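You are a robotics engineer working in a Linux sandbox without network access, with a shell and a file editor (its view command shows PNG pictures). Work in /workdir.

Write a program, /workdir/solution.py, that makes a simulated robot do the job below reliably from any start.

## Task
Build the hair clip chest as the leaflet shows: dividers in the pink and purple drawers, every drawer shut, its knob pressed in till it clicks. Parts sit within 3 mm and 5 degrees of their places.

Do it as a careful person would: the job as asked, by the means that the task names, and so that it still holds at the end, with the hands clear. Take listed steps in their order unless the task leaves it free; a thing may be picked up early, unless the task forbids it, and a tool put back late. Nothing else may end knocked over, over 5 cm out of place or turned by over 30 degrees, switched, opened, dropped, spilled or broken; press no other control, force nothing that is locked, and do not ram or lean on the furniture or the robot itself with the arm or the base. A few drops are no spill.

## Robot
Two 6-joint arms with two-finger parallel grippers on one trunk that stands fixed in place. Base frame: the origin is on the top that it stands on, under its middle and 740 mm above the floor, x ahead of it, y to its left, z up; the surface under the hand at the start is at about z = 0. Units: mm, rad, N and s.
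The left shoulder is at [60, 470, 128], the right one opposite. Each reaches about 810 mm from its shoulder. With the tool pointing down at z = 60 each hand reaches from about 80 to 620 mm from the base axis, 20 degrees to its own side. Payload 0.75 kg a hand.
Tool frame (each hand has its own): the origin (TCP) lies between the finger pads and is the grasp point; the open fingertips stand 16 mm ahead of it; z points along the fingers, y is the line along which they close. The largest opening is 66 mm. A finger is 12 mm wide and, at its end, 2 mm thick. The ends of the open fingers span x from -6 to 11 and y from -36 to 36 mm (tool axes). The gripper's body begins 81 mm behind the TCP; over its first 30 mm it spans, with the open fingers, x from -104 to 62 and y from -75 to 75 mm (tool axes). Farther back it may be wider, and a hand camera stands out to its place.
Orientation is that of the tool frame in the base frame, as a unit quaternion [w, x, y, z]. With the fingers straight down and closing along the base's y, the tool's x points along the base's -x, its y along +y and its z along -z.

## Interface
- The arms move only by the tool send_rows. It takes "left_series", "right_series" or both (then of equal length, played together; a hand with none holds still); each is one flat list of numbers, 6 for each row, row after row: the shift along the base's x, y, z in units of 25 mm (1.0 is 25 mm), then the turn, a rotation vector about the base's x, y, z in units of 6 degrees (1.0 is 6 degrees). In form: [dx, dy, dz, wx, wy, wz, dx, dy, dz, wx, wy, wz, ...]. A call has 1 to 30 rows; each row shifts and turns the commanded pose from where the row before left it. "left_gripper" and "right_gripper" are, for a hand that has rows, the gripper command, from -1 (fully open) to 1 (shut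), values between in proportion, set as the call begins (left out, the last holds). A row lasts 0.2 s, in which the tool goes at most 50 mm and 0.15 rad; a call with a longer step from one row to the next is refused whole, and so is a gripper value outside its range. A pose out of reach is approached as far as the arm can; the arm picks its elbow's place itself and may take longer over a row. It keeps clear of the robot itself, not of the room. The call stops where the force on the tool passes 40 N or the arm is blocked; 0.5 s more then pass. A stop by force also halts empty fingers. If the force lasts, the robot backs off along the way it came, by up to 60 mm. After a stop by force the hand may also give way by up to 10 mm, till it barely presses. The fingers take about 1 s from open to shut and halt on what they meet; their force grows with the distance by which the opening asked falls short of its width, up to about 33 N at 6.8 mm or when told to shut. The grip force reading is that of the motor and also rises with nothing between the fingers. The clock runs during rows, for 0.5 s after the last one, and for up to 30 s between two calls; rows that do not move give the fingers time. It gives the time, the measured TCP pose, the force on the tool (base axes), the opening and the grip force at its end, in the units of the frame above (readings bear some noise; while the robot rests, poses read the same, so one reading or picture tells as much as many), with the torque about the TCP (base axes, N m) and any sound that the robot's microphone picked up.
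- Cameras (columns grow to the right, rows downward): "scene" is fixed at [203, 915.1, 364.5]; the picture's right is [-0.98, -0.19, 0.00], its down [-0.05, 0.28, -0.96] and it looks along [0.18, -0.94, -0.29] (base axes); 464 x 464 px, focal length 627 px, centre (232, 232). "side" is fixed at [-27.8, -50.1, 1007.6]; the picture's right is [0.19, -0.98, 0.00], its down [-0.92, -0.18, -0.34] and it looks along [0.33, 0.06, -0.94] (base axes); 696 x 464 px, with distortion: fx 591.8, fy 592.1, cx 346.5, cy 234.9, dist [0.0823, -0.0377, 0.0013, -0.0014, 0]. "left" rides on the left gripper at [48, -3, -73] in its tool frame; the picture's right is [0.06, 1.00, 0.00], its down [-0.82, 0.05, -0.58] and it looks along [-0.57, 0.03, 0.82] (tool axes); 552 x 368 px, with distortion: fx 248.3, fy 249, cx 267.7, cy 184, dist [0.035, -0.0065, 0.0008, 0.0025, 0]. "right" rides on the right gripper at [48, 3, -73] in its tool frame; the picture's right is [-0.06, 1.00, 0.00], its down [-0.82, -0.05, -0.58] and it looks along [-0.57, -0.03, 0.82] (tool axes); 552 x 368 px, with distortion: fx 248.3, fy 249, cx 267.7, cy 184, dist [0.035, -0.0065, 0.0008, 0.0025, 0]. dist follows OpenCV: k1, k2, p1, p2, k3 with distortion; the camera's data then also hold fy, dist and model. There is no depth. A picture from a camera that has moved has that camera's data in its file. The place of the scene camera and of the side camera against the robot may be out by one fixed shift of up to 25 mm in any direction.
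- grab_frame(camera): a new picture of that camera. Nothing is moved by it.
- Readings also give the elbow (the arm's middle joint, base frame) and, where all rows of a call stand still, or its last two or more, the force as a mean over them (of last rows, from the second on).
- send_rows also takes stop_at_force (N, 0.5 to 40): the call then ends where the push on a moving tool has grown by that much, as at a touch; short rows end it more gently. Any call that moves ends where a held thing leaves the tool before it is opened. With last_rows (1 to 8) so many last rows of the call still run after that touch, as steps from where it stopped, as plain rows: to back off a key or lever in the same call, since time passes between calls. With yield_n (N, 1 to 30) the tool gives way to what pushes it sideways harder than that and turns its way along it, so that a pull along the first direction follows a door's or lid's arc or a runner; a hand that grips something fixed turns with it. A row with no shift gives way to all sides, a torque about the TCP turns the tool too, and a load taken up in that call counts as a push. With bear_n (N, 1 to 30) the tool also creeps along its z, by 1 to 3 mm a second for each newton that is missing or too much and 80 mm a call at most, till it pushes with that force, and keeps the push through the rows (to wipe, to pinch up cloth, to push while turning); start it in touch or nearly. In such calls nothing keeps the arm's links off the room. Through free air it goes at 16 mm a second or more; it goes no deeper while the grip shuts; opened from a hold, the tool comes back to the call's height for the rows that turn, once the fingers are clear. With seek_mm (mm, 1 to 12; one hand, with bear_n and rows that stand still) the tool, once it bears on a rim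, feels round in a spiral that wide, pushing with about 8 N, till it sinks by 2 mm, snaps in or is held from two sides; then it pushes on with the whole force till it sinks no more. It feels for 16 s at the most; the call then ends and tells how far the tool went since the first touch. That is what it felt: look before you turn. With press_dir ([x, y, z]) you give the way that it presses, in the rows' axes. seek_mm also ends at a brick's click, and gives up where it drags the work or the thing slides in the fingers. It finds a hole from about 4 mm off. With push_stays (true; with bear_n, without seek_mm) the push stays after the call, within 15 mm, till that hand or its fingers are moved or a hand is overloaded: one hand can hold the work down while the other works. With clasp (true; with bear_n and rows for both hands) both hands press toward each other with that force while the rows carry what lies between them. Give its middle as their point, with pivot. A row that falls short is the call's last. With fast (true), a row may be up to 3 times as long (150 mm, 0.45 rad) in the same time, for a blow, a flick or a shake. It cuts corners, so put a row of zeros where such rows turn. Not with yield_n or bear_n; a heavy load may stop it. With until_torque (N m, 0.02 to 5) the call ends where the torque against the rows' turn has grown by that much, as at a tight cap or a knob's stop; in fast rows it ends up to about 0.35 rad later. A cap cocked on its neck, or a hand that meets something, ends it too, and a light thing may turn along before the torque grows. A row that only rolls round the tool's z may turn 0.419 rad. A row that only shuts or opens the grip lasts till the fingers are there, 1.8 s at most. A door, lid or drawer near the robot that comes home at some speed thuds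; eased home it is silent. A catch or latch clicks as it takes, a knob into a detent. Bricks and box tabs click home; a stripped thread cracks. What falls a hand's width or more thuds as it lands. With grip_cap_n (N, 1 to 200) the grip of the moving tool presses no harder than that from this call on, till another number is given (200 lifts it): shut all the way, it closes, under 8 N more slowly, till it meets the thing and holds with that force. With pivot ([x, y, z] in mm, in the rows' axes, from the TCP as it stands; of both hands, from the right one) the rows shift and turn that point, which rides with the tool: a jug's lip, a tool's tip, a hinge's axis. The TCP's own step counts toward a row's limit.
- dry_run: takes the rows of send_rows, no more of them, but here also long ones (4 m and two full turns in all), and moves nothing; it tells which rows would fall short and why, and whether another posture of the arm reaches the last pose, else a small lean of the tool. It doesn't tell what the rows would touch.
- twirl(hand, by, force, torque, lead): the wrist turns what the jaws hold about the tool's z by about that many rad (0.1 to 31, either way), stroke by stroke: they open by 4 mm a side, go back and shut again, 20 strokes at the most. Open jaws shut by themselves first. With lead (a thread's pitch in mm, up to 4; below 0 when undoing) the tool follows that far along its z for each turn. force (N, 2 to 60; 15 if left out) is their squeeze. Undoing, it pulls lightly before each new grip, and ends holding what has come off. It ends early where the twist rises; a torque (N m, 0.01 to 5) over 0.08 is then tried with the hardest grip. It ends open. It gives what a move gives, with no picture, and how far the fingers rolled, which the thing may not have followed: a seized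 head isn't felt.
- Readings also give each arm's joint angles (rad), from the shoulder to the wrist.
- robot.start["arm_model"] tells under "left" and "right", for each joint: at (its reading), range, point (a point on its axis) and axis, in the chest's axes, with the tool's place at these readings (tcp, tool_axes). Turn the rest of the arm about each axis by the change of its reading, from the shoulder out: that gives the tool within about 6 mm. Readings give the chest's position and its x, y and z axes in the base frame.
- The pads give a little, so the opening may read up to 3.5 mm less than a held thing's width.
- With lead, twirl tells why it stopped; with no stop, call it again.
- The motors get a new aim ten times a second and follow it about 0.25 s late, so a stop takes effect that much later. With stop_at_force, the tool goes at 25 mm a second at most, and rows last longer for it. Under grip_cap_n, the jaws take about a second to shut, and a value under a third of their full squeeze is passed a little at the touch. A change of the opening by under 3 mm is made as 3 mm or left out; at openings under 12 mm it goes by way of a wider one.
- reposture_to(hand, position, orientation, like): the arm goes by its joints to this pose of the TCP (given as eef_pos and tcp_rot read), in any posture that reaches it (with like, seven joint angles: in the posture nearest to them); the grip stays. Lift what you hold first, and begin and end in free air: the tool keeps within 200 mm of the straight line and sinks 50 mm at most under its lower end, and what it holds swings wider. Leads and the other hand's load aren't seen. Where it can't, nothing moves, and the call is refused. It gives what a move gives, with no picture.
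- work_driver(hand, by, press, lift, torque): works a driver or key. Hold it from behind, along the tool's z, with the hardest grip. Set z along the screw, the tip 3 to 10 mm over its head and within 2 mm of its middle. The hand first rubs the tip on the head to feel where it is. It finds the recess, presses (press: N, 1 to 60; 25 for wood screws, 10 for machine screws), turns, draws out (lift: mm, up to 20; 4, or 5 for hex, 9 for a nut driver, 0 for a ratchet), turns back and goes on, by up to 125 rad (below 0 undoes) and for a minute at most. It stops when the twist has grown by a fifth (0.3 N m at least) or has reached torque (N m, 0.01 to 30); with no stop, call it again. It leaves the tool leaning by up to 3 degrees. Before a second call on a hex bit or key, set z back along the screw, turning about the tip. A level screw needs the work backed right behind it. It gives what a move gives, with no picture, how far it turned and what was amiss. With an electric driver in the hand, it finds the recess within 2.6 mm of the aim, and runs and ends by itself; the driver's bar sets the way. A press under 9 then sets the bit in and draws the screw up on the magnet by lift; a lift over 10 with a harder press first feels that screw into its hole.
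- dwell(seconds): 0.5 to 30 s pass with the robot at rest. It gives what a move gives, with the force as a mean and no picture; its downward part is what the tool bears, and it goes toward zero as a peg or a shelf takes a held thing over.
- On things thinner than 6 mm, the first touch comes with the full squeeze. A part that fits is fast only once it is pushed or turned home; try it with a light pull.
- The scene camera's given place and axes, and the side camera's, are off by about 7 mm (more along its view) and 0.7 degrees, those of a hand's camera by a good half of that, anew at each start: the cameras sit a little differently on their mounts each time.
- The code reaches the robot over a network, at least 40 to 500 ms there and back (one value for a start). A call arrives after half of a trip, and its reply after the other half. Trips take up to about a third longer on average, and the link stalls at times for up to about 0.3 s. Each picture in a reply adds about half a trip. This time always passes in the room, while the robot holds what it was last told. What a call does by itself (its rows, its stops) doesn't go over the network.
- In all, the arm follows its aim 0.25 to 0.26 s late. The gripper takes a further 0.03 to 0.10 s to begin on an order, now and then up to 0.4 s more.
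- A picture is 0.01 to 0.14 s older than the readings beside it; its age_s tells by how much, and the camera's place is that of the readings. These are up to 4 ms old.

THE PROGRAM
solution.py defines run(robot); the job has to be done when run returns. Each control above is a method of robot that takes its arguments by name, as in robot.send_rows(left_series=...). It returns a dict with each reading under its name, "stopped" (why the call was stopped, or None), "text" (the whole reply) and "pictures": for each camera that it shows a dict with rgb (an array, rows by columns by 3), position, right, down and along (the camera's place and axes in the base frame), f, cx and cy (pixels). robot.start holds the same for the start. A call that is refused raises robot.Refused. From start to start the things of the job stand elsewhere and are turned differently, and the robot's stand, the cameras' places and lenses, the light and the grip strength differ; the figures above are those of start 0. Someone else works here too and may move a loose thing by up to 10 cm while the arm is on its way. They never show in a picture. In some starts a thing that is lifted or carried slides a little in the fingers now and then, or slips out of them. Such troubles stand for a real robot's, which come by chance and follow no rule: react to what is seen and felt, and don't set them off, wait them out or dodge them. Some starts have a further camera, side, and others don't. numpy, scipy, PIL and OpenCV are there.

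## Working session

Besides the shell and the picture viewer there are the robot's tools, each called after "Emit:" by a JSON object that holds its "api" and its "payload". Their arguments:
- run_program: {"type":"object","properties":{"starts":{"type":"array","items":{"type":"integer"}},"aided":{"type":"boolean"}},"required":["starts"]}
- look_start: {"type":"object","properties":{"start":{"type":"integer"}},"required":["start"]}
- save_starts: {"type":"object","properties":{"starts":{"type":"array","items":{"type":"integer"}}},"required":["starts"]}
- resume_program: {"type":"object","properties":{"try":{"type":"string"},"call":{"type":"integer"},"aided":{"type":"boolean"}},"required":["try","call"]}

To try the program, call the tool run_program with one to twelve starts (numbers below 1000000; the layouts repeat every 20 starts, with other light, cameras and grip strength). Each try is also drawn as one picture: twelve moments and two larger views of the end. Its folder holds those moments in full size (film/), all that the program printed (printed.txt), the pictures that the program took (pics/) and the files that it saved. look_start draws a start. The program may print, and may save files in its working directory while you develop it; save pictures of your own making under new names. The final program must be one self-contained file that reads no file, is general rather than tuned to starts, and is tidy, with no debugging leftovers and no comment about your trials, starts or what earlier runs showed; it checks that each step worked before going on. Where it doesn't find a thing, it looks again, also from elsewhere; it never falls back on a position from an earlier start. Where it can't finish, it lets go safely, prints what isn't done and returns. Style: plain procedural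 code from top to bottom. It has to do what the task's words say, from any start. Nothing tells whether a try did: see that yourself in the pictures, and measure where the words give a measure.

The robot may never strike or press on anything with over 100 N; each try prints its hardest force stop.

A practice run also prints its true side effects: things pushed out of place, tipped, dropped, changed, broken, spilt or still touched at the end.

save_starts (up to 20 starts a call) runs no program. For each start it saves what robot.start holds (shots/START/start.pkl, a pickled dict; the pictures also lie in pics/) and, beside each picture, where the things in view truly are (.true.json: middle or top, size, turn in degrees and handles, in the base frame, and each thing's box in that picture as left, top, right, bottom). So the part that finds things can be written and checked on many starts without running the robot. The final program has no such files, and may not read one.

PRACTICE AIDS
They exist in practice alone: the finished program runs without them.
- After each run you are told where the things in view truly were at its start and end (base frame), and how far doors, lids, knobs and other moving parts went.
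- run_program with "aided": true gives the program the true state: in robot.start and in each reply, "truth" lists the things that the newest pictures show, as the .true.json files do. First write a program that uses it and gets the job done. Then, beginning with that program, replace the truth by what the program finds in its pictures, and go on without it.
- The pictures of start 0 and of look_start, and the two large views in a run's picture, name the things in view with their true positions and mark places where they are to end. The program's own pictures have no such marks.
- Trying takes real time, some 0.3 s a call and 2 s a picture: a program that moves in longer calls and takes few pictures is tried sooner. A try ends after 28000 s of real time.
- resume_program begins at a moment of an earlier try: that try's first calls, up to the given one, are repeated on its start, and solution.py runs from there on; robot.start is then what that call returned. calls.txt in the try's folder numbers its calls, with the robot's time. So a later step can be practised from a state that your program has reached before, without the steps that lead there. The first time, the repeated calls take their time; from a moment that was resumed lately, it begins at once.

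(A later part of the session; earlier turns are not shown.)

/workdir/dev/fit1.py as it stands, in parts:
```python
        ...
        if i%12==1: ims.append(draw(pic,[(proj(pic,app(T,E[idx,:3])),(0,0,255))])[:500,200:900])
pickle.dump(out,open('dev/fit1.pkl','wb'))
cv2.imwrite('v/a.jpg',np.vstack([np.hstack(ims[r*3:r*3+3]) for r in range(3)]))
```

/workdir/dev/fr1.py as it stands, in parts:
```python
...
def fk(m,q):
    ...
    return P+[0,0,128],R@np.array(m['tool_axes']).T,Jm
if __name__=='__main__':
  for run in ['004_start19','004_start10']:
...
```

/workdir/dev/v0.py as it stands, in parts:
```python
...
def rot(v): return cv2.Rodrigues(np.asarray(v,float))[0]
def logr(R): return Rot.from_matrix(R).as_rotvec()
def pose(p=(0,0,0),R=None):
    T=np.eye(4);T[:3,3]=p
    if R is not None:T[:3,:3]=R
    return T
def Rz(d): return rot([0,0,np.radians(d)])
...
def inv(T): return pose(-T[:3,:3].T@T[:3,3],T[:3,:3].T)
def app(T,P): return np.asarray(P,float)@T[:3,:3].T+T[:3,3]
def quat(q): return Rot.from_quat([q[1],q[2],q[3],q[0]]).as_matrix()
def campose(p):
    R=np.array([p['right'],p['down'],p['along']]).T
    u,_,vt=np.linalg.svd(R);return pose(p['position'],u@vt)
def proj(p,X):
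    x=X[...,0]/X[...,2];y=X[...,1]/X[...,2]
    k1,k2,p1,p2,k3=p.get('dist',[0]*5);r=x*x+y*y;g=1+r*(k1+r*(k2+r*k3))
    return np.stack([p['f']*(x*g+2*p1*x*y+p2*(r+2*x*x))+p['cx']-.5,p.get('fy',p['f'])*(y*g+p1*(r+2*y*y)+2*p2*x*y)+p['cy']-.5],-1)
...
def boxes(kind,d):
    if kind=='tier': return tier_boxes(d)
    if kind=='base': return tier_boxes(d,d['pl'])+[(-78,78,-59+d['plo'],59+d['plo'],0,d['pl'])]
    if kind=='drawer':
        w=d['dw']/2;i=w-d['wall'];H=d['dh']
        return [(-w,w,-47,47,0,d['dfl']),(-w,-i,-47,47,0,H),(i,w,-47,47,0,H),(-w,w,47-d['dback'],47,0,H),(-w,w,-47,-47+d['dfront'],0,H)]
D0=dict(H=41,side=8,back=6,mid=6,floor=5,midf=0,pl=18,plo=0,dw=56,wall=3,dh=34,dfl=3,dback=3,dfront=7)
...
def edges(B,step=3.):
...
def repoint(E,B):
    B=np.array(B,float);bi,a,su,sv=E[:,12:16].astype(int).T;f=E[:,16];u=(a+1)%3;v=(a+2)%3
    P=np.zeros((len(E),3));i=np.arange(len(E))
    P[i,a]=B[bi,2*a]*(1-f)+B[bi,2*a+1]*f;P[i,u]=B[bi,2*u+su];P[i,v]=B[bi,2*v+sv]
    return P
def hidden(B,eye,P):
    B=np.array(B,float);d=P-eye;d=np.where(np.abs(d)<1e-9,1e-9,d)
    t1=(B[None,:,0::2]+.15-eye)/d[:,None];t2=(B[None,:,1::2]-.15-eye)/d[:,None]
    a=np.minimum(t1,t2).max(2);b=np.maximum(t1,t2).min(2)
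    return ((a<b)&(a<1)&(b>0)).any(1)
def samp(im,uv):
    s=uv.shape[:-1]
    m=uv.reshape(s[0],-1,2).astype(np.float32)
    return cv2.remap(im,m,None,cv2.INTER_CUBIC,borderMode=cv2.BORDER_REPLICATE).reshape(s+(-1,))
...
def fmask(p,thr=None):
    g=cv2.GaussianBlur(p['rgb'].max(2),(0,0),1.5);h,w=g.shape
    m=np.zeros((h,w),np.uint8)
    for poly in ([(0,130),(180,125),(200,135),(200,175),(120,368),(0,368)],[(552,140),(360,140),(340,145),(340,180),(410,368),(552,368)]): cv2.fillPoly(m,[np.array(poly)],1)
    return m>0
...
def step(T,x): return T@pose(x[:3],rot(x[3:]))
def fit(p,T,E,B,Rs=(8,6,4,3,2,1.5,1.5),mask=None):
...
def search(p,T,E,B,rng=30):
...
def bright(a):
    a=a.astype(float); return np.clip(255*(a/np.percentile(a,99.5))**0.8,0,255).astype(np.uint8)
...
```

View /workdir/v/a.jpg

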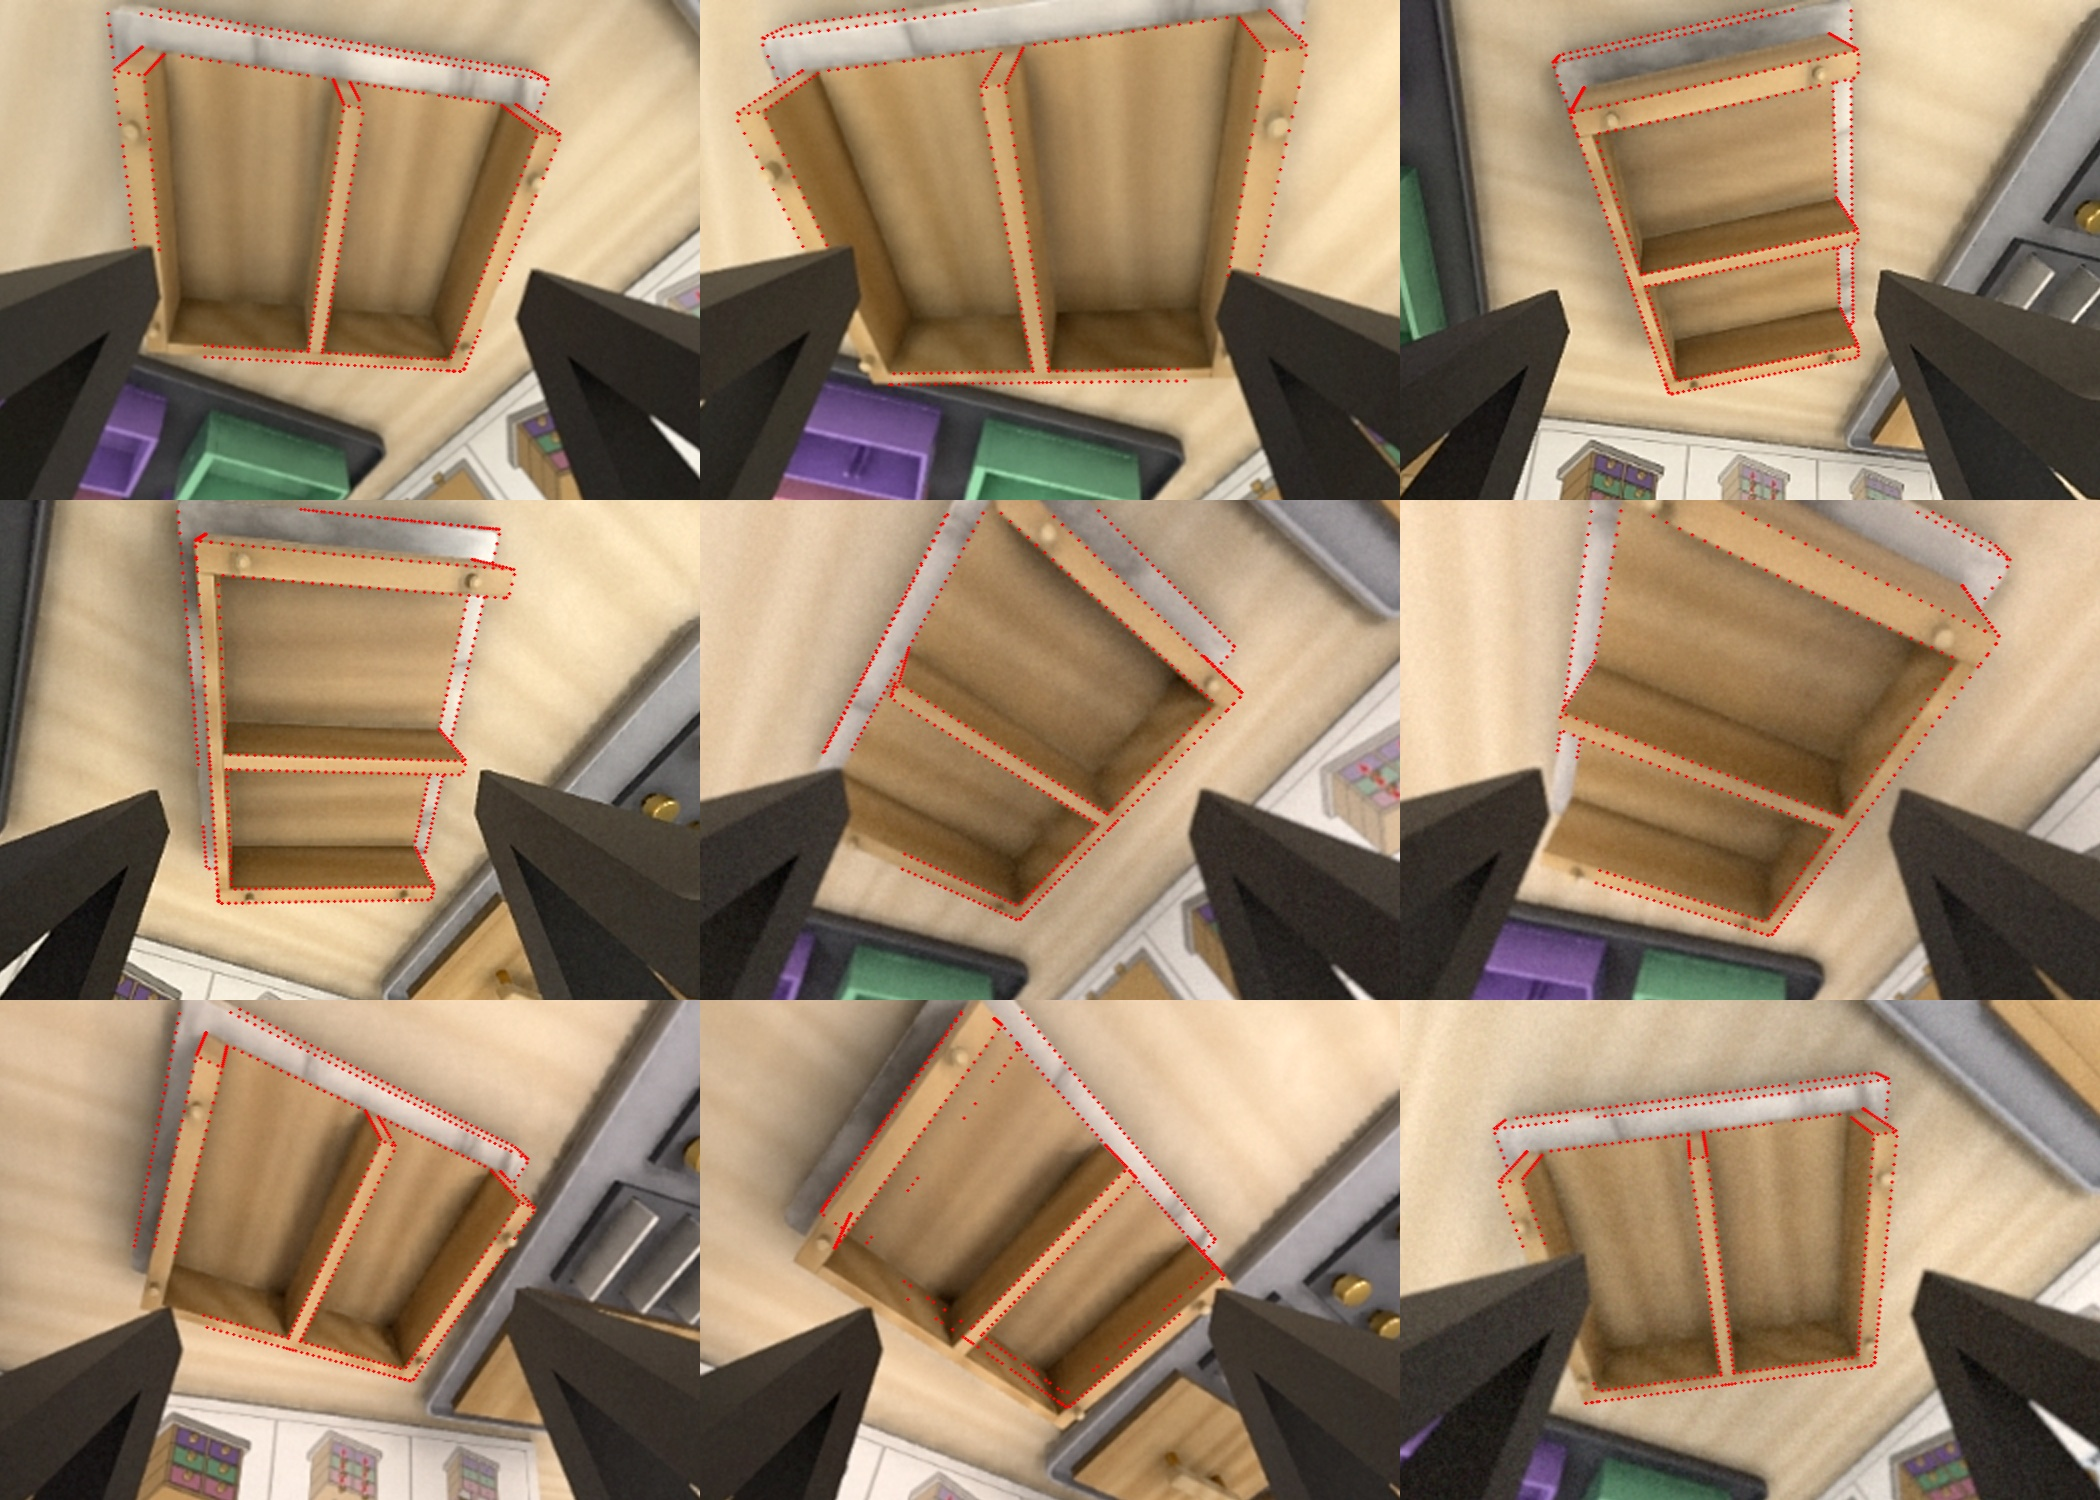

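```bash
cd /workdir; cat > dev/fit2.py <<'EOF'
from v0 import *
def joint(kind,items,d,keys,iters=3):
    for it in range(iters):
        B=boxes(kind,d);E=edges(B);A=np.zeros((len(keys),)*2);g=np.zeros(len(keys));fr=[];fo=[]
        for n_,(pic,T) in enumerate(items):
            res=fit(pic,T,E,B,Rs=(3,2,1.5))
            if res is None: continue
            T,(idx,m,n,w),r=res; items[n_]=(pic,T)
            q=np.mean(np.abs(r)<.5)
            fr.append(q)
            if q<.64: continue
            f=lambda T,P,pp=pic:((proj(pp,app(T,P))-m)*n).sum(1)
            P=E[idx,:3];r=f(T,P)
            Jp=np.array([(f(step(T,e*1e-4),P)-r)/1e-4 for e in np.eye(6)]).T
            Jd=np.array([(f(T,repoint(E[idx],boxes(kind,{**d,k:d[k]+.01})))-r)/.01 for k in keys]).T
            Jc=np.array([(f(T,P,{**pic,'cx':pic['cx']+.01})-r)/.01,(f(T,P,{**pic,'cy':pic['cy']+.01})-r)/.01,(f(T,P,{**pic,'f':pic['f']+.01,'fy':pic['fy']+.01})-r)/.01]).T
            W=w/(1+(r/.4)**2)
            Hi=np.linalg.inv(Jp.T@(Jp*W[:,None]))
            Jd=Jd-Jp@Hi@(Jp.T@(Jd*W[:,None]));Jc=Jc-Jp@Hi@(Jp.T@(Jc*W[:,None]))
            A+=Jd.T@(Jd*W[:,None]);g+=Jd.T@(W*r);fo.append((Jc.T@(Jc*W[:,None]),Jc.T@(W*r)))
        x=-np.linalg.solve(A+np.eye(len(keys)),g)*1.5
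        for k,v in zip(keys,x): d[k]+=v
        print({k:round(float(d[k]),2) for k in keys},np.median(fr).round(2),len(fo),-np.linalg.solve(sum(a for a,b in fo),sum(b for a,b in fo)))
    return d
if __name__=='__main__':
    F=pickle.load(open('dev/fit1.pkl','rb'));logs={r:pickle.load(open(f'runs/{r}/log.pkl','rb')) for r in set(f[0] for f in F)}
    items=[(logs[run][1][i][4],T) for run,i,h,T,W in F]
    d=joint('base',items,dict(D0),['side','back','mid','floor','midf','pl','plo'],4)
    pickle.dump([(f[0],f[1],f[2],it[1],f[4]) for f,it in zip(F,items)],open('dev/fit2.pkl','wb'))
    # drawers
    d=dict(D0);B=boxes('drawer',d);E=edges(B,2.5);items=[]
    for run,(s,L) in logs.items():
        for h,p,R,r,pic in L[48:62]:
            for t in s['truth']:
                if 'drawer' in t['name'] and 'chest' in t['name']:
                    T0=inv(campose(pic))@pose(t['centre'][:2]+[4],Rz(t['yaw']))
                    uv=proj(pic,T0[:3,3])
                    if T0[2,3]>0 and 190<uv[0]<360 and 40<uv[1]<260:
                        res=[a for a in [fit(pic,T,E,B,Rs=(4,3,2,1.5,1.5)) for T in search(pic,T0,E,B,40)] if a]
                        if res: items.append((pic,max(res,key=lambda a:(a[1][3]*(np.abs(a[2])<.5)).sum())[0]))
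    d=joint('drawer',items,d,['dw','wall','dh','dback','dfront'],4)
    pickle.dump(items,open('dev/fit2d.pkl','wb'))
    d=dict(D0);B=boxes('tier',d);E=edges(B,2.5);items=[]
    for run,(s,L) in logs.items():
        for h,p,R,r,pic in L[62:76]:
            for t in s['truth']:
                if 'tier' in t['name']:
                    T0=inv(campose(pic))@pose(t['centre'][:2]+[4],Rz(t['yaw']))
                    uv=proj(pic,T0[:3,3])
                    if T0[2,3]>0 and 150<uv[0]<400 and 40<uv[1]<260:
                        res=[a for a in [fit(pic,T,E,B,Rs=(4,3,2,1.5,1.5)) for T in search(pic,T0,E,B,40)] if a]
                        if res: items.append((pic,max(res,key=lambda a:(a[1][3]*(np.abs(a[2])<.5)).sum())[0]))
    d=joint('tier',items,d,['side','back','mid','floor','midf','H'],4)
    pickle.dump(items,open('dev/fit2t.pkl','wb'))
EOF
time python3 dev/fit2.py
```

```text
{'side': 7.81, 'back': 5.4, 'mid': 5.92, 'floor': 5.14, 'midf': 0.13, 'pl': 17.83, 'plo': 0.11} 0.73 136 [-0.03 -0.94 -0.58]
{'side': 7.77, 'back': 5.11, 'mid': 5.94, 'floor': 5.2, 'midf': 0.18, 'pl': 17.7, 'plo': 0.17} 0.78 137 [-0.03 -1.1  -0.47]
{'side': 7.76, 'back': 5.06, 'mid': 5.93, 'floor': 5.23, 'midf': 0.21, 'pl': 17.54, 'plo': 0.19} 0.79 135 [ 0.04 -1.07 -0.5 ]
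{'side': 7.75, 'back': 5.05, 'mid': 5.94, 'floor': 5.25, 'midf': 0.21, 'pl': 17.43, 'plo': 0.2} 0.78 135 [ 0.04 -1.04 -0.5 ]
{'dw': 56.01, 'wall': 2.93, 'dh': 33.32, 'dback': 2.98, 'dfront': 6.5} 0.84 105 [-0.04 -0.72 -2.36]
{'dw': 55.98, 'wall': 2.92, 'dh': 33.11, 'dback': 2.98, 'dfront': 5.99} 0.86 107 [-0.03 -0.38 -0.8 ]
{'dw': 55.95, 'wall': 2.92, 'dh': 33.0, 'dback': 2.97, 'dfront': 5.97} 0.88 107 [ 0.15 -0.16 -0.36]
{'dw': 55.94, 'wall': 2.92, 'dh': 32.95, 'dback': 2.98, 'dfront': 5.97} 0.88 108 [ 0.2  -0.06 -0.16]
{'side': 7.97, 'back': 5.39, 'mid': 6.07, 'floor': 4.45, 'midf': 0.06, 'H': 39.63} 0.81 36 [ 0.13  0.59 -1.79]
{'side': 7.96, 'back': 5.26, 'mid': 6.08, 'floor': 4.32, 'midf': 0.07, 'H': 39.25} 0.89 37 [ 0.07 -0.42 -1.52]
{'side': 7.95, 'back': 5.25, 'mid': 6.07, 'floor': 4.33, 'midf': 0.07, 'H': 39.17} 0.89 37 [-0.02 -0.73 -1.05]
{'side': 7.95, 'back': 5.24, 'mid': 6.07, 'floor': 4.34, 'midf': 0.07, 'H': 39.16} 0.89 37 [-0.03 -0.83 -0.92]
real	1m17.196s
user	1m11.127s
sys	0m5.645s
```

```bash
cd /workdir; cat > dev/rect1.py <<'EOF'
from v0 import *
def rect(items,B,o,u,v,nu,nv,res=.1,nrm=None,flt=None,maxd=150):
    U,V=np.meshgrid(np.arange(nu)*res,np.arange(nv)*res);P=np.array(o,float)+U[...,None]*np.array(u)+V[...,None]*np.array(v)
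    acc=0;n=0
    for pic,T in items:
        eye=inv(T)[:3,3];c=P[nv//2,nu//2];cs=P[[0,0,-1,-1,nv//2],[0,-1,0,-1,nu//2]]
        dd=eye-c
        if np.linalg.norm(dd)>maxd or dd@nrm/np.linalg.norm(dd)<.4 or hidden(B,eye,c[None]+np.array(nrm)*.3).any(): continue
        if flt and not flt(pic,T): continue
        uv=proj(pic,app(T,P));q=proj(pic,app(T,cs))
        if (q<0).any() or (q[:,0]>550).any() or (q[:,1]>366).any() or fmask(pic)[q[:,1].astype(int),q[:,0].astype(int)].any(): continue
        a=samp(pic['rgb'].astype(np.float32).mean(2,keepdims=True),uv)[...,0];acc=acc+a/np.median(a);n+=1
    if n==0: return np.zeros((nv,nu,3),np.uint8)
    a=acc/n;a=np.clip((a-a.min())/(a.max()-a.min())*255,0,255).astype(np.uint8);a=cv2.cvtColor(a,cv2.COLOR_GRAY2BGR)
    au=np.argmax(np.abs(u));av=np.argmax(np.abs(v))
    for i in range(nu):
        x=P[0,i,au]
        if abs(x-round(x))<res/2.01: cv2.line(a,(i,0),(i,12 if round(x)%5==0 else 5),(0,0,255)); 
        if abs(x-round(x))<res/2.01 and round(x)%5==0: cv2.putText(a,str(round(x)),(i-8,24),0,.4,(0,0,255))
    for i in range(nv):
        x=P[i,0,av]
        if abs(x-round(x))<res/2.01: cv2.line(a,(0,i),(12 if round(x)%5==0 else 5,i),(0,0,255)); 
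        if abs(x-round(x))<res/2.01 and round(x)%5==0: cv2.putText(a,str(round(x)),(14,i+4),0,.4,(0,0,255))
    cv2.putText(a,'n=%d'%n,(nu-50,nv-5),0,.4,(0,255,0))
    return a
if __name__=='__main__':
    D=dict(D0,H=39.2,back=5.2,floor=4.3,dfront=6)
    it=pickle.load(open('dev/fit2d.pkl','rb'));B=boxes('drawer',D)
    def notgreen(pic,T):
        uv=proj(pic,app(T,[[26.5,0,34],[-26.5,0,34],[0,0,3]]));c=samp(pic['rgb'],uv[:,None])[:,0].astype(float).sum(0);return c[1]<c[2]*.9
    r1=[rect(it,B,(-23,-13,36),(0,1,0),(0,0,-1),300,360,nrm=(1,0,0),flt=notgreen),rect(it,B,(23,-13,36),(0,1,0),(0,0,-1),300,360,nrm=(-1,0,0),flt=notgreen),
        rect(it,B,(-15,-47,36),(1,0,0),(0,0,-1),300,360,nrm=(0,-1,0),maxd=200),rect(it,B,(-15,-41,36),(1,0,0),(0,0,-1),300,360,nrm=(0,1,0),maxd=200),
        rect(it,B,(-30,20,28),(1,0,0),(0,-1,0),300,360,nrm=(0,0,1),flt=notgreen),rect(it,B,(0,20,26),(1,0,0),(0,-1,0),300,360,nrm=(0,0,1),flt=notgreen)]
    it=pickle.load(open('dev/fit2t.pkl','rb'));B=boxes('tier',D)
    r2=[rect(it,B,(x,y,z),(1,0,0),(0,-1,0),300,360,nrm=(0,0,1),maxd=170) for x,y,z in((-79,55,45),(49,55,45),(-79,-19,45),(49,-19,45),(49,-19,44),(49,-19,39.2))]
    cv2.imwrite('v/a.png',np.vstack([np.hstack(r1),np.hstack(r2)]))
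EOF
python3 dev/rect1.py
```

```text
(no output)
```

View /workdir/v/a.png

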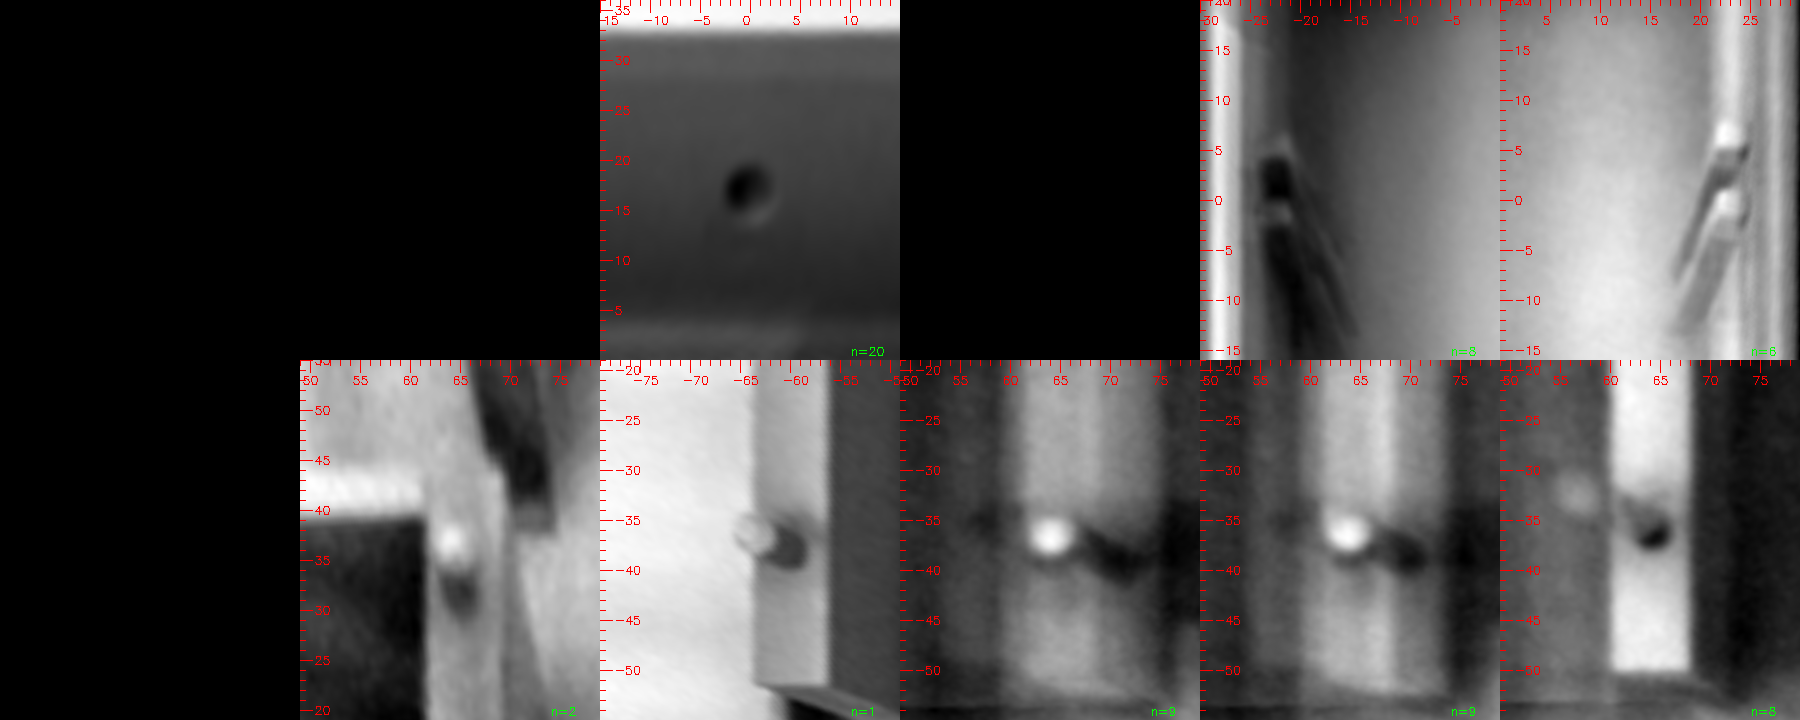

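```bash
cd /workdir; cat > dev/cal1.py <<'EOF'
from v0 import *
from fr1 import fk,J
from scipy.optimize import least_squares
F=pickle.load(open('dev/fit2.pkl','rb'));logs={r:pickle.load(open(f'runs/{r}/log.pkl','rb')) for r in sorted(set(f[0] for f in F))}
d=dict(D0,H=39.2,back=5.2,floor=4.3,pl=17.8);B=boxes('base',d);E=edges(B)
obs=[]
for run,i,h,T,W in F:
    s,L=logs[run];_,p,R,r,pic=L[i]
    res=fit(pic,T,E,B,Rs=(3,2,1.5,1.5));T,(idx,m,n,w),rr=res
    if np.mean(np.abs(rr)<.5)<.66: continue
    f=lambda T:((proj(pic,app(T,E[idx,:3]))-m)*n).sum(1)
    Jp=np.array([(f(step(T,e*1e-4))-f(T))/1e-4 for e in np.eye(6)]).T;Wt=w/(1+(rr/.4)**2)
    H=Jp.T@(Jp*Wt[:,None])
    obs.append((run,h,i,T,W,H,r,L[i-1][3] if i%24 else r,campose(pic)))
pickle.dump((obs,{k:v[0]['arm_model'] for k,v in logs.items()}),open('dev/cal1.pkl','wb'))
EOF
python3 dev/cal1.py; cat > dev/cal2.py <<'EOF'
from v0 import *
from fr1 import fk,J
from scipy.optimize import least_squares
obs,AM=pickle.load(open('dev/cal1.pkl','rb'))
def grav(m,q):
    P,R,Jm=fk(m,q); ax=Jm[3:].T
    # points on axes
    Rr=np.eye(3);t=np.zeros(3);pts=[]
    for k,j in enumerate(J):
        a=np.array(m['axis'][j]);a=a/np.linalg.norm(a);p=np.array(m['point'][j]);pts.append(Rr@p+t+[0,0,128])
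        Rj=rot(a*(q[k]-m['at'][j]));t=Rr@(p-Rj@p)+t;Rr=Rr@Rj
    ms=[(1,.79,(pts[1]+2*pts[2])/3),(2,.32,(pts[2]+pts[3])/2),(3,.41,(pts[3]+pts[4])/2),(4,.12,(pts[4]+pts[5])/2),(5,.7,P+R@[-10,0,-110])]
    return np.array([sum(mm*9.81*np.cross(c-pts[j],[0,0,-1])@ax[j] for k,mm,c in ms if k>=j) for j in range(6)])/1000
for run in AM:
  for h in ('left','right'):
    O=[o for o in obs if o[0]==run and o[1]==h];m=AM[run][h]
    pre=[]
    for o in O:
        r=o[6];q=np.array(r[h+'_joint angles'])[J];P,R,Jm=fk(m,q)
        Tt=pose(r[h+'_eef_pos'],quat(r[h+'_tcp_rot']))
        pre.append((q,Jm,Tt,inv(Tt)@o[8],grav(m,q),np.sign(q-np.array(o[7][h+'_joint angles'])[J])))
    print(run,h,len(O),'mount',np.mean([p[3][:3,3] for p in pre],0),np.std([p[3][:3,3] for p in pre],0))
    def res(x,raw=False):
        out=[]
        for o,(q,Jm,Tt,M,g,sg) in zip(O,pre):
            dq=x[:6]+x[12:18]*g+x[18:24]*sg+x[30:36]*np.tanh(g/.05)
            e=Jm@dq
            T=pose(Tt[:3,3]+e[:3],rot(e[3:])@Tt[:3,:3])@M@pose(x[6:9],rot(x[9:12]))
            Tp=inv(T)@step(o[4],x[24:30]);D=inv(o[3])@Tp
            v=np.r_[D[:3,3],logr(D[:3,:3])]
            C=np.linalg.inv(o[5])*1.0+np.diag([.2]*3+[.001]*3)**2
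            out.append(v*[1,1,1,57.3,57.3,57.3] if raw else np.linalg.cholesky(np.linalg.inv(C)).T@v)
        return np.array(out)
    for name,on in (('off+cam',(0,1)),('+grav',(0,1,2)),('+dir',(0,1,2,3)),('+play',(0,1,2,3,5)),('+base',(0,1,2,3,4,5))):
        sig=np.concatenate([[.05]*6,[4]*3+[.01]*3,[.01]*6,[.01]*6,[10]*3+[.03]*3,[.01]*6])
        for k in range(6):
            if k not in on: sig[6*k:6*k+6]=1e-6
        if 4 not in on: sig[24:30]=[.4,.4,.2,1e-6,1e-6,.006]
        S=least_squares(lambda z:np.r_[res(z*sig).ravel(),z],np.zeros(36),loss='soft_l1',f_scale=2,max_nfev=8)
        x=S.x*sig;r=res(x,True)
        print('  ',name,'chi',np.median(np.abs(res(x))).round(2),'rms',1.48*np.median(np.abs(r),0))
        if name=='+play': print('     off',x[:6]*1e3,'cam',x[6:9],x[9:12]*1e3,'\n     grav',x[12:18]*1e3,'dir',x[18:24]*1e3,'play',x[30:36]*1e3)
EOF
time python3 dev/cal2.py
```

```text
006_start11 left 24 mount [ 48.3   -2.74 -73.44] [0.23 0.36 0.24]
   off+cam chi 0.63 rms [0.21 0.29 0.43 0.37 0.11 0.05]
   +grav chi 1.08 rms [0.29 0.52 0.41 0.57 0.31 0.05]
   +dir chi 1.0 rms [0.39 0.56 0.36 0.56 0.31 0.06]
   +play chi 1.02 rms [0.43 0.64 0.33 0.57 0.34 0.08]
     off [-1.25 12.55 -3.68 -9.33  7.06 -6.76] cam [ 1.97 -0.05  2.04] [-1.91  1.71  0.8 ] 
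     grav [-0.   -0.27 -0.67 -0.58 -0.28 -0.  ] dir [-0.01 -0.26  0.06  0.15  0.47  0.23] play [-0.    0.5  -0.15 -1.53 -1.26 -0.  ]
   +base chi 1.12 rms [0.93 0.63 0.45 0.4  0.17 0.07]
006_start11 right 24 mount [ 47.87   2.67 -73.33] [0.17 0.19 0.24]
   off+cam chi 3.36 rms [1.71 1.84 0.53 1.12 0.72 0.09]
   +grav chi 1.42 rms [0.88 0.29 0.41 0.62 0.45 0.08]
   +dir chi 1.86 rms [1.2  0.49 0.33 0.7  0.58 0.05]
   +play chi 1.16 rms [0.68 0.51 0.37 0.36 0.25 0.09]
     off [ 15.54 -13.61   9.64 -13.3  -43.8   30.59] cam [-0.5  -4.76 -1.04] [-1.93 -3.14 -0.54] 
     grav [ 0.    1.09  1.46  0.5  -0.95 -0.01] dir [ 0.35 -0.2  -0.48 -0.27  0.68  1.09] play [ 0.   -0.54  0.39  0.72 -0.27 -0.21]
   +base chi 0.87 rms [0.26 0.43 0.23 0.27 0.16 0.08]
006_start18 left 24 mount [ 47.73  -1.91 -73.3 ] [0.49 0.26 0.27]
   off+cam chi 1.2 rms [1.99 0.34 0.47 0.33 0.14 0.1 ]
   +grav chi 1.22 rms [1.29 0.32 0.47 0.48 0.36 0.07]
   +dir chi 1.34 rms [1.62 0.51 0.44 0.48 0.52 0.09]
   +play chi 1.37 rms [1.11 0.43 0.33 0.46 0.58 0.09]
     off [  7.35  29.27 -18.23 -14.67  15.21  57.61] cam [-0.58  1.55  4.01] [-2.07 -0.16 -2.72] 
     grav [-0.   -0.37 -2.51 -1.28  0.07 -0.01] dir [-1.76 -0.71 -0.7  -0.   -0.37 -0.95] play [ 0.    1.17 -0.73 -3.75 -0.55 -0.18]
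   +base chi 1.91 rms [1.71 0.72 1.01 0.44 0.16 0.22]
006_start18 right 24 mount [ 48.03   3.02 -73.4 ] [0.22 0.3  0.18]
   off+cam chi 0.86 rms [0.43 0.34 0.43 0.32 0.14 0.07]
   +grav chi 1.25 rms [0.41 0.36 0.43 0.59 0.24 0.1 ]
   +dir chi 1.16 rms [0.35 0.35 0.53 0.44 0.19 0.15]
   +play chi 1.09 rms [0.29 0.31 0.51 0.43 0.17 0.13]
     off [ -7.97 -10.87   7.38  14.75  -5.52  32.15] cam [ 2.57 -1.84 -3.49] [1.17 1.64 1.8 ] 
     grav [-0.    0.25  0.41  0.43  0.35  0.  ] dir [0.64 0.38 0.63 1.37 0.24 1.16] play [ 0.   -0.43  0.3   1.23  0.81  0.05]
   +base chi 0.77 rms [0.4  0.25 0.42 0.22 0.16 0.05]
006_start5 left 22 mount [ 47.78  -1.97 -73.38] [0.52 0.23 0.32]
   off+cam chi 3.14 rms [2.17 1.5  0.44 2.17 0.44 0.34]
   +grav chi 3.91 rms [3.06 1.76 0.63 2.58 0.59 0.41]
   +dir chi 3.92 rms [2.67 1.67 0.6  2.59 0.59 0.39]
   +play chi 3.76 rms [2.51 1.56 0.58 2.57 0.57 0.39]
     off [-11.3   -4.38   9.48  -7.42  27.09   5.21] cam [-0.11  0.21 -0.01] [-0.09  0.09 -0.15] 
     grav [ 0.   -1.14  1.41 -0.17  0.17 -0.  ] dir [-1.24 -0.07  0.27  0.2   0.06  0.02] play [-0.   -0.18  0.38 -0.94  0.97 -0.03]
   +base chi 3.98 rms [2.62 1.6  0.49 2.33 0.58 0.42]
006_start5 right 20 mount [ 47.84   3.04 -73.23] [0.38 0.35 0.69]
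   off+cam chi 3.99 rms [1.32 1.26 0.78 0.97 1.3  0.43]
   +grav chi 2.62 rms [1.42 0.76 0.97 0.53 0.82 0.36]
   +dir chi 2.72 rms [1.32 1.16 0.82 0.5  0.79 0.37]
   +play chi 2.75 rms [1.26 1.03 0.82 0.54 0.8  0.36]
     off [-23.77   6.8   -1.63  20.94  24.5    3.66] cam [-0.69  0.23  0.44] [ 0.62 -0.17  0.3 ] 
     grav [ 0.    0.67 -0.44 -0.26  0.13 -0.  ] dir [-0.59 -0.85 -0.33 -0.16  0.61 -0.37] play [-0.    0.27 -0.07 -1.33  0.55 -0.01]
   +base chi 2.76 rms [2.28 1.16 1.16 0.47 0.32 0.14]
real	0m22.724s
user	0m22.644s
sys	0m0.051s
```

```bash
cd /workdir; python3 - <<'EOF'
s=open('dev/cal2.py').read()
i=s.index("    for name,on in")
s=s[:i]+'''    line=[]
    for name,on,src in (('off+cam',(0,1),0),('off+cam(tcp)',(0,1),1),('+base',(0,1,4),0),('+grav',(0,1,2,4),0),('+dir',(0,1,2,3,4),0),('+play',(0,1,2,3,4,5),0)):
        Mm=pose(np.mean([p[3][:3,3] for p in pre],0),Rot.from_matrix([p[3][:3,:3] for p in pre]).mean().as_matrix())
        keep=list(pre)
        if src: pre[:]=[p[:3]+(Mm,)+p[4:] for p in pre]
        sig=np.concatenate([[.05]*6,[4]*3+[.01]*3,[.01]*6,[.01]*6,[10]*3+[.03]*3,[.01]*6])
        for k in range(6):
            if k not in on: sig[6*k:6*k+6]=1e-6
        if 4 not in on: sig[24:30]=[.4,.4,.2,1e-6,1e-6,.006]
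        z=np.zeros(36);r0=res(z*sig).ravel();Jz=np.array([(res(e*1e-3*sig).ravel()-r0)/1e-3 for e in np.eye(36)]).T
        for it in range(8):
            r=res(z*sig);w=np.repeat(1/(1+(r**2).mean(1)/(4 if it>2 else 1e4)),6)
            z-=np.linalg.solve(Jz.T@(Jz*w[:,None])+np.eye(36),Jz.T@(w*r.ravel())+z)
        x=z*sig;r=res(x,True)
        print('  ',name,'chi',np.median(np.abs(res(x))).round(2),'rms',1.48*np.median(np.abs(r),0))
        if name=='+play': print('     off',x[:6]*1e3,'cam',x[6:9],x[9:12]*1e3,'base',x[24:27],x[27:30]*1e3,'\\n     grav',x[12:18]*1e3,'dir',x[18:24]*1e3,'play',x[30:36]*1e3)
        pre[:]=keep
'''
open('dev/cal2.py','w').write(s)
EOF
time python3 dev/cal2.py
```

```text
006_start11 left 24 mount [ 48.3   -2.74 -73.44] [0.23 0.36 0.24]
   off+cam chi 0.54 rms [0.2  0.28 0.24 0.35 0.1  0.04]
   off+cam(tcp) chi 0.55 rms [0.18 0.28 0.34 0.27 0.13 0.07]
   +base chi 0.56 rms [0.21 0.26 0.25 0.16 0.1  0.05]
   +grav chi 0.54 rms [0.2  0.24 0.2  0.17 0.11 0.05]
   +dir chi 0.51 rms [0.2  0.26 0.21 0.16 0.1  0.05]
   +play chi 0.47 rms [0.17 0.21 0.21 0.18 0.1  0.07]
     off [ 0.69  7.35  4.88 -9.52  7.14 -2.79] cam [ 2.42 -2.73  4.36] [-4.23  0.43  0.01] base [-1.33 -2.38 -3.42] [-6.39  2.93  1.66] 
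     grav [ 0.   -0.14 -1.22  0.84  0.77  0.25] dir [ 0.01  0.21  0.46 -0.01  0.55 -0.28] play [ 0.    0.3   0.19  0.5  -0.08  5.1 ]
006_start11 right 24 mount [ 47.87   2.67 -73.33] [0.17 0.19 0.24]
   off+cam chi 0.78 rms [0.21 0.28 0.5  0.27 0.25 0.07]
   off+cam(tcp) chi 0.99 rms [0.3  0.36 0.55 0.31 0.21 0.11]
   +base chi 0.76 rms [0.22 0.24 0.38 0.22 0.17 0.07]
   +grav chi 0.72 rms [0.24 0.24 0.3  0.21 0.21 0.07]
   +dir chi 0.61 rms [0.25 0.23 0.21 0.2  0.2  0.08]
   +play chi 0.63 rms [0.25 0.22 0.21 0.2  0.2  0.07]
     off [ 10.78   0.4   13.08 -11.13 -41.64  21.51] cam [-1.2  -4.71 -0.33] [ 0.53 -1.01  0.49] base [-0.29  2.15 -3.4 ] [-6.23 -5.91  6.32] 
     grav [ 0.    0.43 -1.38  2.7  -3.94 -0.11] dir [ 0.47  0.1  -0.39  0.7  -0.53  1.09] play [ 0.    0.02  0.52  0.08  0.04 -2.17]
006_start18 left 24 mount [ 47.73  -1.91 -73.3 ] [0.49 0.26 0.27]
   off+cam chi 0.46 rms [0.14 0.18 0.25 0.22 0.08 0.05]
   off+cam(tcp) chi 0.59 rms [0.26 0.34 0.26 0.22 0.11 0.05]
   +base chi 0.42 rms [0.07 0.13 0.23 0.2  0.09 0.05]
   +grav chi 0.44 rms [0.08 0.12 0.23 0.2  0.09 0.05]
   +dir chi 0.43 rms [0.1  0.12 0.2  0.2  0.09 0.05]
   +play chi 0.43 rms [0.08 0.13 0.2  0.2  0.09 0.05]
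     off [  4.37   6.34 -19.45 -13.77  14.22  50.45] cam [-0.67  0.36  8.85] [-0.  -2.4 -4. ] base [-0.98 -1.36  1.36] [-0.52  0.43 -4.69] 
     grav [ 0.   -0.    1.96 -0.02  1.29 -0.03] dir [ 0.09  0.19  0.11 -0.05  0.06  0.08] play [ 0.    0.25 -0.78 -0.22 -0.33 -0.71]
006_start18 right 24 mount [ 48.03   3.02 -73.4 ] [0.22 0.3  0.18]
   off+cam chi 0.75 rms [0.47 0.37 0.37 0.14 0.15 0.05]
   off+cam(tcp) chi 0.81 rms [0.49 0.37 0.43 0.13 0.21 0.12]
   +base chi 0.67 rms [0.4  0.34 0.37 0.1  0.16 0.06]
   +grav chi 0.63 rms [0.38 0.3  0.43 0.1  0.18 0.05]
   +dir chi 0.64 rms [0.41 0.21 0.43 0.12 0.18 0.04]
   +play chi 0.62 rms [0.4  0.24 0.42 0.11 0.18 0.03]
     off [-7.65 -2.32  0.81 14.61 -0.63 33.4 ] cam [ 2.88 -1.38 -6.89] [-5.01  0.98  2.4 ] base [0.57 0.14 0.88] [-1.17  1.72 -0.16] 
     grav [ 0.    0.18  0.43 -4.65  0.86  0.18] dir [0.14 0.12 0.18 0.57 0.05 0.38] play [ 0.   -0.1   0.03  0.25 -0.11  3.49]
006_start5 left 22 mount [ 47.78  -1.97 -73.38] [0.52 0.23 0.32]
   off+cam chi 0.86 rms [0.21 0.42 0.39 0.33 0.29 0.09]
   off+cam(tcp) chi 1.09 rms [0.37 0.31 0.7  0.43 0.34 0.12]
   +base chi 0.77 rms [0.38 0.28 0.34 0.31 0.19 0.09]
   +grav chi 0.76 rms [0.4  0.29 0.38 0.29 0.18 0.09]
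   +dir chi 0.72 rms [0.39 0.31 0.4  0.29 0.17 0.09]
   +play chi 0.75 rms [0.41 0.3  0.43 0.29 0.16 0.09]
     off [ -8.37  -9.48 -19.94 -11.87  73.08  19.25] cam [-3.49  2.09 -1.98] [-3.03 -0.55  0.94] base [ 1.15 -7.17  4.61] [5.86 3.97 8.99] 
     grav [ 0.    0.19  4.53  2.9  -5.45 -0.02] dir [ 0.07  0.01 -0.27  0.29 -0.37 -0.  ] play [ 0.   -0.38 -0.8  -0.6  -1.6  -0.47]
006_start5 right 20 mount [ 47.84   3.04 -73.23] [0.38 0.35 0.69]
   off+cam chi 1.34 rms [0.71 0.36 0.68 0.22 0.27 0.1 ]
   off+cam(tcp) chi 1.57 rms [0.47 0.41 0.84 0.2  0.34 0.12]
   +base chi 1.12 rms [0.69 0.34 0.59 0.19 0.25 0.1 ]
   +grav chi 1.04 rms [0.5  0.4  0.53 0.18 0.23 0.09]
   +dir chi 1.0 rms [0.58 0.41 0.56 0.19 0.22 0.08]
   +play chi 1.25 rms [0.6  0.47 0.6  0.18 0.27 0.12]
     off [-12.86 -32.33   0.87  18.34  57.12  20.74] cam [-1.58 -0.99  1.95] [1.41 1.31 2.2 ] base [ 4.06 -2.82 18.37] [ -2.6   24.04 -10.81] 
     grav [  0.     0.77   0.15 -13.22  15.13   0.64] dir [ 0.27 -1.63 -2.81  0.85 -2.45 -0.66] play [  0.    -1.29   0.04  -1.32 -19.57  12.26]
real	0m5.168s
user	0m5.214s
sys	0m0.056s
```

```bash
cd /workdir; cat > dev/fr4.py <<'EOF'
from v0 import *
from fr1 import fk,J
for run in ['006_start18','006_start11','006_start5']:
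    s,L=pickle.load(open(f'runs/{run}/log.pkl','rb'))
    for h in ['left','right']:
        A=[];T=[];S=[];qp=None;Q=[];EC=[];ET=[]
        for i,(hh,p,R,r,pic) in enumerate(L[:76]):
            if hh!=h: continue
            if any('reach' in k for k in r): break
            q=np.array(r[h+'_joint angles'])[J];P,Rq,Jm=fk(s['arm_model'][h],q)
            e=np.r_[p-P,logr(R@Rq.T)];lag=np.linalg.solve(Jm,e)
            tau=Jm.T@np.r_[np.array(r[h+'_mean force'] if h+'_mean force' in r else r[h+'_ft_force'])/1000,r[h+'_wrist_torque']]
            if qp is not None: A.append(lag);T.append(tau);S.append(q-qp);Q.append(q)
            C=inv(pose(P,Rq))@campose(pic);EC.append(np.r_[C[:3,3],1e3*logr(C[:3,:3])])
            ET.append(np.r_[P-r[h+'_eef_pos']])
            qp=q
        A=np.array(A);T=np.array(T);S=np.array(S)
        if len(A)<6: continue
        print(run,h,len(A),'K',np.array([np.polyfit(A[:,j],T[:,j],1)[0] for j in range(6)]),'corr',np.array([np.corrcoef(A[:,j],T[:,j])[0,1] for j in range(6)]))
        print('   lag+',np.array([np.mean(A[S[:,j]>.05,j]) for j in range(6)])*1e3,np.array([np.std(A[S[:,j]>.05,j]) for j in range(6)])*1e3)
        print('   lag-',np.array([np.mean(A[S[:,j]<-.05,j]) for j in range(6)])*1e3,np.array([np.std(A[S[:,j]<-.05,j]) for j in range(6)])*1e3)
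        print('   cam vs fk',np.mean(EC,0),np.std(EC,0),'tcp vs fk',np.std(ET,0))
s,L=pickle.load(open(f'runs/006_start11/log.pkl','rb'))
ims=[bright(l[4]['rgb'][:,:,::-1]) for l in L[76::2]];print([l[3]['left_width'] for l in L[76::2]],[l[3]['left_grasp_force'] for l in L[76::2]])
ims=[(255*(a/255)**.6).astype(np.uint8) for a in ims]
cv2.imwrite('v/a.jpg',np.vstack([np.hstack(ims[:3]),np.hstack(ims[3:])]))
EOF
python3 dev/fr4.py 2>/dev/null
```

```text
006_start18 left 37 K [ -40.44   11.22 -117.85    3.34   42.65   -1.1 ] corr [-0.49  0.39 -0.76  0.13  0.25 -0.32]
   lag+ [ 0.52 -9.44 -0.29  4.67  5.21 -0.16] [ 2.36  3.82 10.76  3.93  4.25  5.21]
   lag- [ -5.3  -35.18 -10.49  -1.94  -0.28  -8.8 ] [ 3.73 17.01  6.48  3.68  6.4   6.39]
   cam vs fk [  47.62   -1.96  -73.25 -490.3  -459.53 1459.76] [0.72 0.41 0.31 2.14 1.41 1.62] tcp vs fk [0.31 0.29 0.3 ]
006_start18 right 37 K [-28.34   9.88 -83.92  -0.36  40.07  -1.4 ] corr [-0.23  0.3  -0.63 -0.01  0.27 -0.25]
   lag+ [ 4.61 -4.02 -2.2   3.78  9.83  2.9 ] [2.41 6.41 5.97 2.13 6.83 3.07]
   lag- [ -0.16 -33.6  -17.37  -1.37   2.56  -5.72] [ 2.11 15.59 11.44  2.48  5.66  2.56]
   cam vs fk [  48.01    3.05  -73.37 -470.95 -497.12 1575.32] [0.25 0.36 0.39 1.52 1.49 1.7 ] tcp vs fk [0.3  0.22 0.42]
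006_start11 left 37 K [ -21.04    5.08 -118.27   -4.88   21.91   -0.72] corr [-0.38  0.26 -0.76 -0.16  0.14 -0.26]
   lag+ [-0.42 -9.08 -0.56  3.88  4.14  0.37] [ 5.11  3.39 10.19  3.03  4.58  5.26]
   lag- [ -4.78 -35.02  -7.63  -1.66   0.29  -7.79] [ 4.64 17.67  5.11  3.24  5.47  6.7 ]
   cam vs fk [  48.2    -2.75  -73.34 -490.19 -461.63 1459.27] [0.4  0.47 0.37 0.83 1.23 1.11] tcp vs fk [0.26 0.22 0.38]
006_start5 left 37 K [ -13.67    3.44 -123.36   -2.85   34.71   -1.42] corr [-0.3   0.15 -0.79 -0.1   0.23 -0.39]
   lag+ [-0.45 -6.87 -1.17  5.18  3.69 -1.29] [4.05 5.49 9.61 2.76 4.46 6.34]
   lag- [ -7.11 -34.22 -10.61  -2.79  -0.53 -10.14] [ 4.8  18.38  5.94  3.76  7.58  6.34]
   cam vs fk [  47.56   -2.14  -73.31 -489.43 -461.95 1459.07] [0.62 0.38 0.34 0.84 1.12 0.96] tcp vs fk [0.26 0.24 0.3 ]
[66.1, 50.1, 33.0, 17.1, 5.9, 0.0] [0.0, 0.1, 0.0, 0.0, 0.0, 19.0]
```

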